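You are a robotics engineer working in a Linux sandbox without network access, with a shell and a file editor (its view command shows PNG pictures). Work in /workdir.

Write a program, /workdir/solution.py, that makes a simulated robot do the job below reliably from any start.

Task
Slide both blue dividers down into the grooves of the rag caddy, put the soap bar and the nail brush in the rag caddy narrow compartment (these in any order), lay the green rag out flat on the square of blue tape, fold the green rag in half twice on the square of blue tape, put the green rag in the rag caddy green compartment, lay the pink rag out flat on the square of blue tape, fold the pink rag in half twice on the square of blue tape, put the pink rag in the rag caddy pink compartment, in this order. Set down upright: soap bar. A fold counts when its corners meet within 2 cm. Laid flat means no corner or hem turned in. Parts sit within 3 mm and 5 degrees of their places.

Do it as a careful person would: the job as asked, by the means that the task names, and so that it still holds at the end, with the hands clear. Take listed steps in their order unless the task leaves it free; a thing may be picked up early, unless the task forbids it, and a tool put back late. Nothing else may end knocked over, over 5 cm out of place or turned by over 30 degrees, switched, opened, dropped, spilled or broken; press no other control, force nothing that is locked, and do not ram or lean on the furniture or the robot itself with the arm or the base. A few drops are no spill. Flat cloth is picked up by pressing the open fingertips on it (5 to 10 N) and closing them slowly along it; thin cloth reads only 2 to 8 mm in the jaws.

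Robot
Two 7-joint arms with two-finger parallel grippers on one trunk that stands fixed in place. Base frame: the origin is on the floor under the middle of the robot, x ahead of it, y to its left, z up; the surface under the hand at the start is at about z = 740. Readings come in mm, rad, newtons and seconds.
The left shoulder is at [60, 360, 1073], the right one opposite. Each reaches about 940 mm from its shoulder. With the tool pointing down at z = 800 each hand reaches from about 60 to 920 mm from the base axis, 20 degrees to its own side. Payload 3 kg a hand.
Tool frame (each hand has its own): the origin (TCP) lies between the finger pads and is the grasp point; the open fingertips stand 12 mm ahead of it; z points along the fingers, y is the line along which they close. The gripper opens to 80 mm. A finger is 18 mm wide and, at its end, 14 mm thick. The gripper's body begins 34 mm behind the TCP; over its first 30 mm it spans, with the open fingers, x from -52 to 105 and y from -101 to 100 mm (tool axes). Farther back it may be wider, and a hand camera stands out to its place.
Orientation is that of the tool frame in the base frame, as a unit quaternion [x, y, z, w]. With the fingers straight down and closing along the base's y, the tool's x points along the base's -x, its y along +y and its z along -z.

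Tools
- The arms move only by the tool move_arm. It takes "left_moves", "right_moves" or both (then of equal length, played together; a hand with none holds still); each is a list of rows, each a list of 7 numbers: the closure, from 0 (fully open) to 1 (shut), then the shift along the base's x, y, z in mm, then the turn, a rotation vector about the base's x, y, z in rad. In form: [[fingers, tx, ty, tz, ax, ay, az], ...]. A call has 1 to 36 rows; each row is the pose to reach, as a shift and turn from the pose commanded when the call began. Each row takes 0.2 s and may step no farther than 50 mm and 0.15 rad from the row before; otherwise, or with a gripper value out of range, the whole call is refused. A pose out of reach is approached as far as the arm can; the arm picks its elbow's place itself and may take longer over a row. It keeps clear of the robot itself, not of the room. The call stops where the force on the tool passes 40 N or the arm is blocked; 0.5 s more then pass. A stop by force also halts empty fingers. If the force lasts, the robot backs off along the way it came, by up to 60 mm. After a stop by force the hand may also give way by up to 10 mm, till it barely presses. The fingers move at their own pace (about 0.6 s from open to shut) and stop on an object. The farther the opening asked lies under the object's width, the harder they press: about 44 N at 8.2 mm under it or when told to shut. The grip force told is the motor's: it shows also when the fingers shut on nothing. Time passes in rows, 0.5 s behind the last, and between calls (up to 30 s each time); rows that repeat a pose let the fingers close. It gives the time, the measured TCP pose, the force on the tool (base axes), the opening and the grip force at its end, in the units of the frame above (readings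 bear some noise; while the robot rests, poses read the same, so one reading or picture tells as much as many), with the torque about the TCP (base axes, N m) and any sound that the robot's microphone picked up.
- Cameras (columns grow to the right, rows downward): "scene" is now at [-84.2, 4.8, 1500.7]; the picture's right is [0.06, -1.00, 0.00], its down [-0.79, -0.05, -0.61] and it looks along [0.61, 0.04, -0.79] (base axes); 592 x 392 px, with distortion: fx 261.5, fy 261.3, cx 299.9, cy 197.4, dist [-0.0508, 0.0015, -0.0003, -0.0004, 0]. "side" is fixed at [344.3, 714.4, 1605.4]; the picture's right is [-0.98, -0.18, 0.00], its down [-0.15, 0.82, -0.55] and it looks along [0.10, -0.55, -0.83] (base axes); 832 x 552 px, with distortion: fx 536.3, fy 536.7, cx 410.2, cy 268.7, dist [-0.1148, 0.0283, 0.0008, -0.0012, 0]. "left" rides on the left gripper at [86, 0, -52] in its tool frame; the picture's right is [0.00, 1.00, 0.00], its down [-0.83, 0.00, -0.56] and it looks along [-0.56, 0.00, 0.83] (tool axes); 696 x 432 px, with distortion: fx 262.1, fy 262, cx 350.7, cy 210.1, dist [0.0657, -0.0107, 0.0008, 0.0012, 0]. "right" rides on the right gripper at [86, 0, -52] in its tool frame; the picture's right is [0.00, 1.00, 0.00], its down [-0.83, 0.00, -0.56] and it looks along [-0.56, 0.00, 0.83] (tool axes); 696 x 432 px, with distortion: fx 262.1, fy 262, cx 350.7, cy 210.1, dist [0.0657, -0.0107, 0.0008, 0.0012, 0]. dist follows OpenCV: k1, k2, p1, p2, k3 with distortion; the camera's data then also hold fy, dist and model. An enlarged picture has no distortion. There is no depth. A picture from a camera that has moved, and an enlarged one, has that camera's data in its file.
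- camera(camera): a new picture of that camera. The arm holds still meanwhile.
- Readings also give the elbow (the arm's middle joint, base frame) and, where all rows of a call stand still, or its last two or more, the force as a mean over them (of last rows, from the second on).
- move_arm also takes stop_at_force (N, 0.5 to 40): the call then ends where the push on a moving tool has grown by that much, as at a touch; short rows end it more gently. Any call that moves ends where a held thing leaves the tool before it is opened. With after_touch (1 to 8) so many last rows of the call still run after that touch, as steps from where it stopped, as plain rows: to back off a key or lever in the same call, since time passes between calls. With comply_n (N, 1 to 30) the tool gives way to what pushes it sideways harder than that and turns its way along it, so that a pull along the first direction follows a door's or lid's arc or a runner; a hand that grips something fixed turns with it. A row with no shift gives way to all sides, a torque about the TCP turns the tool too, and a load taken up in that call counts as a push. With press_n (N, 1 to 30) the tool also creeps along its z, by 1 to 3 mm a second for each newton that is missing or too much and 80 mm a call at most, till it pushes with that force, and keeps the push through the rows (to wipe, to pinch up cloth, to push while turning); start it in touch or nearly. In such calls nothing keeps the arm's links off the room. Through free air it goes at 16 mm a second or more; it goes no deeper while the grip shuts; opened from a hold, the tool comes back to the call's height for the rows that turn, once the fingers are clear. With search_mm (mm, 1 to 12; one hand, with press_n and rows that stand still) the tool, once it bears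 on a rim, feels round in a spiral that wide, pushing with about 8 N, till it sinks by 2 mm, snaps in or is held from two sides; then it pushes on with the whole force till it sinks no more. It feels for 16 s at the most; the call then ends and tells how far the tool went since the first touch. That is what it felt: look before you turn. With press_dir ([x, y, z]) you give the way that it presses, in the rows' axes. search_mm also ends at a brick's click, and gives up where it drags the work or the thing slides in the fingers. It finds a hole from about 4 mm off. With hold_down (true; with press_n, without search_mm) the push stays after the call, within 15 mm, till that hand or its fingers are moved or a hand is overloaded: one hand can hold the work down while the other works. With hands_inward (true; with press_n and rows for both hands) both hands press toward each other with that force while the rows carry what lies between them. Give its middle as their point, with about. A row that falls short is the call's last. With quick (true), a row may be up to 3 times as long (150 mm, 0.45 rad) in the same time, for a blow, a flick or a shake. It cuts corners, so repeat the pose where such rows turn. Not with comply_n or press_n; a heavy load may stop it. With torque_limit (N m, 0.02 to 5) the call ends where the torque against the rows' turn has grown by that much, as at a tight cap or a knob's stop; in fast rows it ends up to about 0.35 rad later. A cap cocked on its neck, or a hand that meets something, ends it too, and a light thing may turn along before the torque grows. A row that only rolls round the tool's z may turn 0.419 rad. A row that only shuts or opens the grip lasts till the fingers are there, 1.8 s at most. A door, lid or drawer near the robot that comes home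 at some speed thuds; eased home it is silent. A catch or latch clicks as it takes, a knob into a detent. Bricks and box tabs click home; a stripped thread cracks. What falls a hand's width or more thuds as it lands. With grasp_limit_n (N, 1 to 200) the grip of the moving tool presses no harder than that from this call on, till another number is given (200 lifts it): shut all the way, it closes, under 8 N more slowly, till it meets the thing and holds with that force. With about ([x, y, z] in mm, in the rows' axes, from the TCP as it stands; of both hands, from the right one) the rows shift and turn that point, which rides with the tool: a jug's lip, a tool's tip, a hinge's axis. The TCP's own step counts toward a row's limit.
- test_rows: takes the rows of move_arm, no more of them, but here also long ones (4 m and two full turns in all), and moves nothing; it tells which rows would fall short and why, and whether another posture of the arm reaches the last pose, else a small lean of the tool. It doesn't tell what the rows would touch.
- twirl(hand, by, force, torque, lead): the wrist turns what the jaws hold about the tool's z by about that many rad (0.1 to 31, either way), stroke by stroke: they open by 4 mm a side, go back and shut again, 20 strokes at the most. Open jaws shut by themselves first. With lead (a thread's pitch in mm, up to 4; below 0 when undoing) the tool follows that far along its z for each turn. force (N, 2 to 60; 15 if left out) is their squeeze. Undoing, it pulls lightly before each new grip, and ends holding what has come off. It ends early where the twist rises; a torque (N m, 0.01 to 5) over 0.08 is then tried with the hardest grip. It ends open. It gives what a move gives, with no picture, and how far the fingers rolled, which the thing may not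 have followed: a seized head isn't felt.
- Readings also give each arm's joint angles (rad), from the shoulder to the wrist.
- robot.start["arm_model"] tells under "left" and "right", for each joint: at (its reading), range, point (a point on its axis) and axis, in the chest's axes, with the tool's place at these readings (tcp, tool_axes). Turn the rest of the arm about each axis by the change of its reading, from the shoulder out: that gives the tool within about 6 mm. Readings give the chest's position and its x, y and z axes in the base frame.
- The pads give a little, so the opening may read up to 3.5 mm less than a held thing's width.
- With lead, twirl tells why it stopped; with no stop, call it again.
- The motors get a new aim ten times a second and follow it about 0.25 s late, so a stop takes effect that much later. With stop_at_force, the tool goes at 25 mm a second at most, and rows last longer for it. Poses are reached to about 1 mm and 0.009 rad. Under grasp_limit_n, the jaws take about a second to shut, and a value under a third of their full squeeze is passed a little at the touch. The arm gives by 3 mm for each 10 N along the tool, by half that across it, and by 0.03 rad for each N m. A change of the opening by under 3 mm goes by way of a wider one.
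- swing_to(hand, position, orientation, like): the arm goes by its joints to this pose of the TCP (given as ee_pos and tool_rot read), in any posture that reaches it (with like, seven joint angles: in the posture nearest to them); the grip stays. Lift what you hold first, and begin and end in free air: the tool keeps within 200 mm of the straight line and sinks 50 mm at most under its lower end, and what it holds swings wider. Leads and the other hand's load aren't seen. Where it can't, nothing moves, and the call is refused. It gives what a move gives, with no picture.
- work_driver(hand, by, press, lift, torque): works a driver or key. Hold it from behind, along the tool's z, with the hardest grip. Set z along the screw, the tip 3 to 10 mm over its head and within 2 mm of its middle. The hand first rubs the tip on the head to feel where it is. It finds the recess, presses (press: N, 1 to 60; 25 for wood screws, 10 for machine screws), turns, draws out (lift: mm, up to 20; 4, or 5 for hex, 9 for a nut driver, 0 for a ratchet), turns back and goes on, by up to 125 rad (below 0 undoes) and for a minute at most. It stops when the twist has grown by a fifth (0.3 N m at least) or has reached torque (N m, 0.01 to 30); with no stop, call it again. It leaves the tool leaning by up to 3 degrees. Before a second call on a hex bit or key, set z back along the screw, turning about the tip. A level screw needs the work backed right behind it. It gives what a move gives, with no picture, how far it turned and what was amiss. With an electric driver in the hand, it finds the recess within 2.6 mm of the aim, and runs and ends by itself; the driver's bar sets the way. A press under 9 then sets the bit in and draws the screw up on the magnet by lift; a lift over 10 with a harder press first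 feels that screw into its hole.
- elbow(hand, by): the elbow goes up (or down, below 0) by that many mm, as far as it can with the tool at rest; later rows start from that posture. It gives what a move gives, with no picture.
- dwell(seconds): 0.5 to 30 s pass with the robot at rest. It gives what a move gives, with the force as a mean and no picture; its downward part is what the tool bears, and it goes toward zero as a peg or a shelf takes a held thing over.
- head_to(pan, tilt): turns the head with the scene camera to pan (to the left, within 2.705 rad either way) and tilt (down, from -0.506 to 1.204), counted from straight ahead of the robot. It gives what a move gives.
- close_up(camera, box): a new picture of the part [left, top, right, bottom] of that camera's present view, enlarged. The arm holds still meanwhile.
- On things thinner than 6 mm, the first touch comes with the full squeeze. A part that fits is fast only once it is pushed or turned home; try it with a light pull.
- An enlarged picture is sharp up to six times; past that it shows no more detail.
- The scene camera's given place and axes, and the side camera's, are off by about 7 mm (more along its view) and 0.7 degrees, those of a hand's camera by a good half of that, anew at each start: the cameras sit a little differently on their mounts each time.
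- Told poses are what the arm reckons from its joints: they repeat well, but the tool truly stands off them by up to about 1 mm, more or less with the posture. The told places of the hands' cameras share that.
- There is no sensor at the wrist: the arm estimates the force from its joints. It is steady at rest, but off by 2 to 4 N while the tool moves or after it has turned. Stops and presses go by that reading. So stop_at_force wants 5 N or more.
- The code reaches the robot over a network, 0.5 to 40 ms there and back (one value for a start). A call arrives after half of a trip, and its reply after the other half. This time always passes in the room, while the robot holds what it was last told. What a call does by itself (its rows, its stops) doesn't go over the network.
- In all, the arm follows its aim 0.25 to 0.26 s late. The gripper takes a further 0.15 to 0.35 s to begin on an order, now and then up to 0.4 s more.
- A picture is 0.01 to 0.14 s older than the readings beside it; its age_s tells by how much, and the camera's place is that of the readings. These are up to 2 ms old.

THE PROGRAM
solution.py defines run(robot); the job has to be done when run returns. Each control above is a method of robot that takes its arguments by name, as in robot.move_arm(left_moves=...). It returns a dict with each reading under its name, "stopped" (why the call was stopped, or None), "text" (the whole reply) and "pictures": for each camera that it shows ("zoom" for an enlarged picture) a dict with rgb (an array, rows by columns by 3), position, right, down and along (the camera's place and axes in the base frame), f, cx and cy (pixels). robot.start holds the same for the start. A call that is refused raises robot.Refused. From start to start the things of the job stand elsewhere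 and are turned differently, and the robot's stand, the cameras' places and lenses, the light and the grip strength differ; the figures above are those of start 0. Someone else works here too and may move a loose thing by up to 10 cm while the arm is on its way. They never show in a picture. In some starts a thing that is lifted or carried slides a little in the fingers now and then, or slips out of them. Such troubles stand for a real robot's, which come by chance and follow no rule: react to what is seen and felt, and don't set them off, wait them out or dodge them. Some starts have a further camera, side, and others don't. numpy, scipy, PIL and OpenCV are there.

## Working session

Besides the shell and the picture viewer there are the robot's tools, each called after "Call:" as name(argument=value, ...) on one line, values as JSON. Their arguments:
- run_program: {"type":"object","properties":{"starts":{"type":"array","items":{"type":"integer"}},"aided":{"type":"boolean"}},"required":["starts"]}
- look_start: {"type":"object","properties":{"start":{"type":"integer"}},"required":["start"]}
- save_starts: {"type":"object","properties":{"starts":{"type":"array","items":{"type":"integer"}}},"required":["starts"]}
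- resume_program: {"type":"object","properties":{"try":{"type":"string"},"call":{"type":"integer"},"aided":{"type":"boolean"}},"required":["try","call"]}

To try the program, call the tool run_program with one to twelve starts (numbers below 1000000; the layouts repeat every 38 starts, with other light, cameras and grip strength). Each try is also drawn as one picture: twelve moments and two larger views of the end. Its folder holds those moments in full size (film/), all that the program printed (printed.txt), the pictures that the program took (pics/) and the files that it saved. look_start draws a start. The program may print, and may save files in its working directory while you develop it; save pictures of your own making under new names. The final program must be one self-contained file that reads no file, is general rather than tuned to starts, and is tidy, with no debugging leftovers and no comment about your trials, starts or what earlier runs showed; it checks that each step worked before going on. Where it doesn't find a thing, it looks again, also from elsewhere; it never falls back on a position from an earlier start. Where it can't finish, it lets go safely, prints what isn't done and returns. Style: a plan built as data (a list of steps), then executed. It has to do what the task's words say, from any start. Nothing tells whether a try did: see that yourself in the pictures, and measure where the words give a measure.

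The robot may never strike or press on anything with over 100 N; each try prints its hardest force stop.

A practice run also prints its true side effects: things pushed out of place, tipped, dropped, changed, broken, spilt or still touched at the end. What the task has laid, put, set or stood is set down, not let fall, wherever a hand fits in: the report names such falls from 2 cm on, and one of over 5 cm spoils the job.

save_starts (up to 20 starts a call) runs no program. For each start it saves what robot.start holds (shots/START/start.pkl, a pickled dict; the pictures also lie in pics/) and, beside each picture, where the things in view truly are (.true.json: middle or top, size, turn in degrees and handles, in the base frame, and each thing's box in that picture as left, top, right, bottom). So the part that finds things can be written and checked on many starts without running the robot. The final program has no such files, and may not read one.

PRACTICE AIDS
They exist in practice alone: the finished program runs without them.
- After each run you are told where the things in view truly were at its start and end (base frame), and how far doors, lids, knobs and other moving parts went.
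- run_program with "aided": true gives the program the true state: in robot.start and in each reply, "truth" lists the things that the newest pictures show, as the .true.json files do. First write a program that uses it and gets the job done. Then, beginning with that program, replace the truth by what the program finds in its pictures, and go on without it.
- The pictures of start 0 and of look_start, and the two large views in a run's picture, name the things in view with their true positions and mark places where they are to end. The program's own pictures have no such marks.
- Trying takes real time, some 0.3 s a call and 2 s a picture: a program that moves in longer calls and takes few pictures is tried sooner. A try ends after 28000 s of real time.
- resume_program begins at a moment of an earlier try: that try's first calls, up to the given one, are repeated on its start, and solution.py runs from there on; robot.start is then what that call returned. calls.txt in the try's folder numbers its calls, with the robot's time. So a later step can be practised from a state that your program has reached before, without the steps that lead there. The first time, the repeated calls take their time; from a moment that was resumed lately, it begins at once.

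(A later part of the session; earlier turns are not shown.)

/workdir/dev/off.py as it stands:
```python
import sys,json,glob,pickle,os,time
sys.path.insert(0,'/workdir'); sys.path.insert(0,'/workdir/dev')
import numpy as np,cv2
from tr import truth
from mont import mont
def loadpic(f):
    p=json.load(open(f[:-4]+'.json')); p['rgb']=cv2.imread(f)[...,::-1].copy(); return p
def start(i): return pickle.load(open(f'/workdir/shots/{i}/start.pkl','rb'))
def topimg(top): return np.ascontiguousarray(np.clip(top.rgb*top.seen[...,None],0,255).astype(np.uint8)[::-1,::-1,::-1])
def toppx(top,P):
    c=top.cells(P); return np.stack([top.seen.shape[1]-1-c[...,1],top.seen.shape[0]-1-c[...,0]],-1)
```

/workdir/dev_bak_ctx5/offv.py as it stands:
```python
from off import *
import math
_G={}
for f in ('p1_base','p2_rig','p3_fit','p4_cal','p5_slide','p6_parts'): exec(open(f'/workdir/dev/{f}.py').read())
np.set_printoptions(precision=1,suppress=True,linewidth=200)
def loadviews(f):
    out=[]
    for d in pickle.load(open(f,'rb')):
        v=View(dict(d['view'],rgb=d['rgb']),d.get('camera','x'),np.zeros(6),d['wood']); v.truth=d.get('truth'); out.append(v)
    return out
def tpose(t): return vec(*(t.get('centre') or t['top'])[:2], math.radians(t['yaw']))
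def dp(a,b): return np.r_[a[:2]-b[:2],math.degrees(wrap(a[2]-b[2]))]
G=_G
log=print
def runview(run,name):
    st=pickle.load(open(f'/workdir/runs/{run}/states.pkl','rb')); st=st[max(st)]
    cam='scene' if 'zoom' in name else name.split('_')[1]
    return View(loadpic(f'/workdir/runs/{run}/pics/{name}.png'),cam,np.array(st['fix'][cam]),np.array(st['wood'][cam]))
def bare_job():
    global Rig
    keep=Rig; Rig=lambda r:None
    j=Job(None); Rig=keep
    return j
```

```bash
cd /workdir/dev; cat t_brush.py | head -60; echo ------; cat t_arm.py; echo -----; cat t_arm2.py; echo ----; cat offv.py; grep -l "inserted short [1-9][0-9]" ../runs/041*/log.txt; grep "inserted short" ../runs/041*/log.txt | cut -c9-150
```

```text
from offv import *
import glob
ims=[]
for run in ('033_start1','033_start2','033_start3','033_start4','033_start8','033_start11'):
    pics=sorted(glob.glob(f'/workdir/runs/{run}/pics/*_left.png'))
    v=runview(run,pics[3].split('/')[-1][:-4])
    t=[x for x in truth(int(run.split('start')[1])).values() if 0] if 0 else None
    T=truth(int(run.split('start')[1])); T=T if isinstance(T,list) else list(T.values())
    T=[y for x in T for y in (x if isinstance(x,list) else [x])]; b=([x for x in T if x.get('name')=='nail brush']+[dict(centre=[0,0,0])])[0]; c=np.array(b['centre'])
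    best=None
    for p in pics[1:4]:
        v=runview(run,p.split('/')[-1][:-4]); px=v.project(c)
        if v.inside(px,40) and (best is None or norm(px-v.centre)<best[0]): best=(norm(px-v.centre),v,px)
    if not best: continue
    _,v,px=best
    tint=v.tint(cv2.GaussianBlur(v.rgb,(0,0),0.7))
    top=carried(frame(c,turn([0,0,math.radians(b['yaw'])])),[(x,y,18) for x in (-20,0,20) for y in (-5,5)])
    q=v.project(top).astype(int); tt=tint[q[:,1],q[:,0]]
    tab=TopView(v,c[:2]-150,c[:2]+150,TABLE,3.0); w=tab.tint[tab.seen&(np.linalg.norm(tab.tint[...,:2],axis=-1)<0.1)]
    print(run,'brush',np.round(np.median(tt,0)-(0,0,np.median(w[:,2])),2).tolist(),'table sd',w.std(0).round(3).tolist())
    r=50; x,y=px.astype(int); pad=lambda a:np.pad(a,((r,r),(r,r),(0,0)))[y:y+2*r,x:x+2*r]
    show=np.dstack([np.clip(tint[...,1]*400+128,0,255),np.clip((tint[...,2]-np.median(w[:,2]))*200+128,0,255),np.clip(tint[...,0]*600+128,0,255)])
    a=pad(show).astype(np.uint8)
    ims.append(np.vstack([cv2.resize(k,(220,220)) for k in (pad(v.rgb[...,::-1]).astype(np.uint8),np.dstack([a[...,2]]*3),np.dstack([a[...,0]]*3))]))
cv2.imwrite('/tmp/m.png',np.hstack(ims))
------
from offv import *
st=pickle.load(open('/workdir/shots/0/start.pkl','rb'))
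class Fake:
    """Kinematic stand-in for the robot."""
    Refused=ValueError
    def __init__(s):
        s.start=st; s.arms={h:Arm(st,h) for h in HANDS}; s.q={h:np.array(st[h+'_joint angles']) for h in HANDS}; s.w={h:80 for h in HANDS}; s.worst=[]
    def reply(s):
        r=dict(stopped=None,text='')
        for h in HANDS:
            P,A,T=s.arms[h].chain(s.q[h]); r.update({h+'_ee_pos':T[:3,3],h+'_tool_rot':Rotation.from_matrix(T[:3,:3]).as_quat(),h+'_joint angles':s.q[h],h+'_width':max(s.w[h],3),h+'_elbow':P[3],h+'_contact_force':[0,0,0]})
        return r
    def move_arm(s,**k):
        for h in HANDS:
            T=s.arms[h].chain(s.q[h])[2]
            for row in k.get(h+'_moves',[]):
                G_=frame(T[:3,3]+row[1:4],turn(row[4:])@T[:3,:3])
                for _ in range(3): s.q[h]=s.arms[h].follow(s.q[h],G_)
                s.w[h]=80*(1-row[0]); e,sw=s.arms[h].elbow(s.q[h]); lim=s.arms[h].limits
                room=np.minimum(s.q[h]-lim[0],lim[1]-s.q[h]); s.worst.append((h,SIGN[h]*e[1],sw,room.min(),room.argmin()+1))
        return s.reply()
    def elbow(s,hand,by):
        a=s.arms[hand]; T=a.chain(s.q[hand])[2]
        for _ in range(200):
            P,A,N=a.chain(s.q[hand]); n=np.linalg.svd(np.r_[np.cross(A,N[:3,3]-P).T/1000,A.T])[2][-1]
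            q=max((a.follow(s.q[hand]+k*n,T) for k in (-0.03,0.03)),key=lambda q:a.elbow(q)[0][2])
            if a.elbow(q)[0][2]<=P[3,2]: break
            s.q[hand]=q
        print('     elbow',hand,s.q[hand].round(2).tolist()); return s.reply()
    def swing_to(s,hand,position,orientation,like):
        q=np.array(like)
        for _ in range(20): q=s.arms[hand].follow(q,frame(position,Rotation.from_quat(orientation).as_matrix()))
        s.q[hand]=q; return s.reply()
    def dwell(s,seconds): return s.reply()
    def report(s,tag):
        out=[]
        for h in HANDS:
            w=[x for x in s.worst if x[0]==h]
            if w: m=min(w,key=lambda x:x[3]); out.append(f'{h}: elbow out {max(x[1] for x in w):.0f} swivel {min(x[2] for x in w):.0f}..{max(x[2] for x in w):.0f} room {m[3]:.2f} j{m[4]}')
        print(tag,*out,sep=' | '); s.worst=[]
import offv
offv.dbg_reply=lambda *a:None; offv.log=lambda *a:None; offv.say=lambda *a:None
def fresh():
    f=Fake(); f.start=dict(st,**f.reply()); rig=Rig(f); rig.park()
    for h in HANDS: rig.call('swing_to',hand=h,position=rig.place(h),orientation=[0,1,0,0],like=AT_EASE)
    f.worst=[]; return f,rig
if __name__=='__main__':
    f,rig=fresh(); print(f.q, rig.arms['right'].elbow(f.q['right']))
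    for y in (0,110):
      for xy,yaw in (((471,56),0.28),((381,0),0.73),((557,278),0.27),((500,-100),2.5)):
        f,rig=fresh(); rig.travel('right',vec(*xy),800,yaw,-0.45); rig.go('right',height(760)); f.report('  seize')
        rig.go('right',height(910),Aim((610,y,TABLE+230),math.pi,-0.45,0,pace=30),Aim(roll=-0.9)); f.report(f'  across {y}')
        rig.go('right',Aim(rig.place('right')-95*rig.tool('right')[:3,2])); rig.go('right',Aim(roll=0,pitch=0)); rig.park('right'); f.report('  away')
-----
from t_arm import *
for x,y,roll in ((610,0,-0.9),(560,0,-0.7),(560,60,-0.7),(520,60,-0.7),(520,60,-0.6),(480,60,-0.7)):
    print(x,y,roll)
    for xy,yaw in (((471,56),0.28),((500,-100),2.5)):
        f,rig=fresh(); rig.travel('right',vec(*xy),800,yaw,-0.45); rig.go('right',height(760)); f.worst=[]
        rig.go('right',height(910),Aim((x,y,TABLE+230),1.2,0,0),Aim(yaw=math.pi,pace=30),Aim(pitch=-0.45,roll=roll))
        T=rig.tool('right'); within=np.linalg.inv(frame((68,0,-6),turn([0,-0.45,0])))
        P=T@within@frame((0,0,0),turn([QUARTER,0,0]))
        sides=[P@frame((0,0,0),np.diag([a,a*z,z])) for a in (-1,1) for z in (-1,1)]; P=max(sides,key=lambda s:s[0,0]+s[2,2])
        tool=P@frame((-32,0,10),DOWN); a=rig.aim_at('left',frame(tool[:3,3]-55*tool[:3,2],tool[:3,:3])).values
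        rig.travel('left',vec(*a[:2]),*a[2:6]); rig.go('left',Aim(tool[:3,3]))
        rig.go('right',Aim(rig.place('right')-95*rig.tool('right')[:3,2])); rig.go('right',Aim(roll=0,pitch=0)); rig.park('right'); f.report(f'  left at {tool[:3,3].round()} {np.round(a[3:6],2).tolist()}')
----
from off import *
import math
_G={}
for f in ('p1_base','p2_rig','p3_fit','p4_cal','p5_slide','p6_parts','p6_recover'): exec(open(f'/workdir/dev/{f}.py').read())
np.set_printoptions(precision=1,suppress=True,linewidth=200)
def loadviews(f):
    out=[]
    for d in pickle.load(open(f,'rb')):
        v=View(dict(d['view'],rgb=d['rgb']),d.get('camera','x'),np.zeros(6),d['wood']); v.truth=d.get('truth'); out.append(v)
    return out
def tpose(t): return vec(*(t.get('centre') or t['top'])[:2], math.radians(t['yaw']))
def dp(a,b): return np.r_[a[:2]-b[:2],math.degrees(wrap(a[2]-b[2]))]
G=_G
log=print
def runview(run,name):
    st=pickle.load(open(f'/workdir/runs/{run}/states.pkl','rb')); st=st[max(st)]
    cam='scene' if 'zoom' in name else name.split('_')[1]
    return View(loadpic(f'/workdir/runs/{run}/pics/{name}.png'),cam,np.array(st['fix'][cam]),np.array(st['wood'][cam]))
def bare_job():
    global Rig
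    keep=Rig; Rig=lambda r:None
    j=Job(None); Rig=keep
    return j
import glob, os
def picname(run, call):
    calls=[l.split() for l in open(f'/workdir/runs/{run}/calls.txt') if l[0].isdigit()]
    k=[int(c[0]) for c in calls if c[3] in ('camera','close_up')].index(call)
    fs=[os.path.basename(f)[:-4] for f in sorted(glob.glob(f'/workdir/runs/{run}/pics/*.png'), key=lambda f:int(os.path.basename(f).split('_')[0])) if not os.path.basename(f).startswith('000')]
    return fs[k]
def callview(run, call):
    name=picname(run, call)
    sts=pickle.load(open(f'/workdir/runs/{run}/states.pkl','rb')); st=sts[min([k for k in sts if k>=call] or [max(sts)])]
    cam='scene' if 'zoom' in name else name.split('_')[1]
    v=View(loadpic(f'/workdir/runs/{run}/pics/{name}.png'),cam,np.array(st['fix'][cam]),np.array(st['wood'][cam])); v.name=name; v.state=st
    return v
../runs/041_start12/log.txt
../runs/041_start14/log.txt
../runs/041_start5/log.txt
../runs/041_start6/log.txt
../runs/041_start9/log.txt
041_start0/log.txt:78s c57 inserted short 0.3 | l p[595.9 414.2 779.7] y-63.8 F[-0.1 -1.8  0.9] w5.4
041_start0/log.txt:215s c126 inserted short -0.1 | l p[436.3 346.5 780.3] y-64.0 F[1.2 0.1 4.3] w5.4
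041_start10/log.txt:115s c69 inserted short 0.4 | l p[444.8 412.7 780.2] y-7.2 F[-0.4  0.7  1.1] w5.4
041_start10/log.txt:279s c143 inserted short 3.9 | l p[451.5 592.2 782.5] y-6.8 F[-0.9 -1.4 -4.1] w5.4
041_start12/log.txt:177s c100 inserted short 29.8 | l p[555.5 347.4 810.3] y-87.4 F[ 0.8  1.1 -0.6] w5.8
041_start12/log.txt:193s c110 inserted short 1.2 | l p[555.6 350.  781.1] y-87.6 F[-1.6  1.7  3.1] w5.8
041_start12/log.txt:246s c140 inserted short 14.2 | l p[729.8 339.5 797.8] y-88.1 F[-1.6 -1.8  2. ] w5.8
041_start12/log.txt:263s c150 inserted short 8.8 | l p[731.1 341.2 791.1] y-86.4 F[ 0.9 -0.7  1.1] w5.8
041_start12/log.txt:280s c160 inserted short -1.5 | l p[730.  343.3 779.4] y-87.0 F[-1.3 -0.6  0.4] w5.8
041_start14/log.txt:183s c99 inserted short 1.0 | l p[661.4 367.2 778. ] y-112.4 F[-2.7  1.2  9.1] w5.4
041_start14/log.txt:219s c118 inserted short 21.4 | l p[482.  384.5 799.2] y67.4 F[ 0.2 -0.2  0.5] w5.4
041_start14/log.txt:236s c127 inserted short 22.1 | l p[475.  375.2 824.9] y69.5 F[-1.1 -0.4 -0.7] w5.4
041_start14/log.txt:250s c136 inserted short 25.3 | l p[470.7 366.9 825.8] y70.9 F[2.  2.6 2.2] w5.4
041_start14/log.txt:266s c146 inserted short 8.5 | l p[468.8 356.9 810.2] y71.1 F[0.1 0.  0.1] w5.4
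041_start14/log.txt:333s c179 inserted short 25.2 | l p[482.7 398.7 801.4] y-107.8 F[-0.1  0.4  1.7] w5.4
041_start14/log.txt:349s c189 inserted short 0.8 | l p[481.1 397.7 780.6] y-107.7 F[-3.3  0.1  5.8] w5.4
041_start15/log.txt:82s c57 inserted short 0.9 | l p[571.4 454.3 778.4] y22.8 F[-0.6  1.3  6.8] w5.5
041_start15/log.txt:182s c107 inserted short 1.5 | l p[625.1 287.9 778.4] y22.7 F[-0.2 -1.1  2.9] w5.5
041_start2/log.txt:152s c89 inserted short 0.2 | l p[443.8 348.1 778.8] y-0.5 F[-0.6  1.2 -0.3] w5.5
041_start2/log.txt:187s c108 inserted short 0.6 | l p[437.9 175.8 779.5] y-0.5 F[-0.2  1.1  2. ] w5.5
041_start5/log.txt:114s c69 inserted short 14.2 | l p[464.  351.9 796.3] y-7.4 F[-0.7  0.3 -0.5] w5.8
041_start5/log.txt:130s c79 inserted short -0.4 | l p[463.9 351.8 781.8] y-7.7 F[ 1.3 -1.   0.7] w5.5
041_start6/log.txt:112s c69 inserted short 21.7 | l p[487.6 370.9 799.4] y-81.4 F[-0.1 -2.5 -2.2] w5.5
041_start6/log.txt:129s c79 inserted short 11.0 | l p[487.9 369.  791.9] y-81.4 F[-1.7  0.3 -0.9] w5.5
041_start6/log.txt:145s c89 inserted short 0.7 | l p[486.7 367.6 778.7] y-81.5 F[-1.8 -0.7  3.5] w5.5
041_start6/log.txt:342s c181 inserted short 3.6 | l p[655.4 411.2 782.6] y-81.4 F[-2.9 -1.8  8.5] w5.5
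041_start9/log.txt:109s c69 inserted short 1.1 | l p[513.2 234.  779.8] y-93.4 F[-2.8 -0.8  7.6] w5.5
041_start9/log.txt:176s c108 inserted short 16.8 | l p[686.3 253.7 795.6] y-93.4 F[1.1 0.6 0.1] w5.5
041_start9/log.txt:191s c118 inserted short 17.3 | l p[685.3 254.1 795.5] y-93.1 F[-0.7  0.6 -0.6] w5.5
041_start9/log.txt:207s c128 inserted short 15.2 | l p[684.4 253.1 793.5] y-93.4 F[ 1.1  0.9 -0.4] w5.5
041_start9/log.txt:246s c155 inserted short 223.2 | l p[  73.   175.7 1004.2] y-262.0 F[-5.1 -2.9  0.5] w9.1
041_start9/log.txt:306s c189 inserted short 38.7 | l p[303.1 267.9 822.1] y-9.6 F[-0.6 -1.1 -0.6] w5.5
041_start9/log.txt:316s c199 inserted short 71.4 | l p[303.4 272.2 855.4] y-7.2 F[ 0.1  1.3 -1.3] w5.5
041_start9/log.txt:325s c209 inserted short 109.8 | l p[302.9 285.1 894.1] y-1.3 F[ 0.1 -0.4 -0.6] w5.5
041_start9/log.txt:334s c219 inserted short 140.4 | l p[299.6 303.  924.5] y6.3 F[-0.1  0.1 -0.3] w5.5
041_start9/log.txt:396s c253 inserted short 39.2 | l p[304.2 279.3 819.7] y-6.7 F[-1.2 -0.7  0.1] w5.5
041_start9/log.txt:406s c263 inserted short 74.4 | l p[303.8 283.3 855.3] y-4.4 F[0.2 0.  1.3] w5.5
041_start9/log.txt:415s c273 inserted short 128.4 | l p[300.5 296.8 909.4] y1.7 F[ 0.   0.  -0.3] w5.5
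041_start9/log.txt:422s c283 inserted short 154.9 | l p[295.1 307.6 935.6] y6.1 F[ 0.  -0.1 -0.2] w5.5
041_start9/log.txt:484s c317 inserted short 40.0 | l p[304.2 282.4 820.1] y-4.5 F[ 1.   0.  -0.6] w5.5
041_start9/log.txt:494s c327 inserted short 72.7 | l p[304.9 285.  853.2] y-3.0 F[0.4 1.2 1.5] w5.5
041_start9/log.txt:502s c337 inserted short 130.2 | l p[300.5 296.1 910.8] y2.4 F[ 0.1  0.  -0.4] w5.5
041_start9/log.txt:510s c347 inserted short 156.1 | l p[295.7 306.2 936.7] y6.3 F[ 0.1  0.  -0.3] w5.5
041_start9/log.txt:570s c381 inserted short 40.2 | l p[304.1 276.1 820.3] y-6.7 F[0.  0.  1.5] w5.5
041_start9/log.txt:581s c391 inserted short 75.7 | l p[305.1 280.3 856. ] y-4.2 F[0.  1.1 0. ] w5.5
041_start9/log.txt:590s c401 inserted short 125.3 | l p[301.8 293.  905.9] y1.8 F[ 0.   0.  -0.4] w5.5
041_start9/log.txt:598s c411 inserted short 153.5 | l p[296.2 305.6 934.3] y7.2 F[-0.1 -0.1 -0.3] w5.5
```

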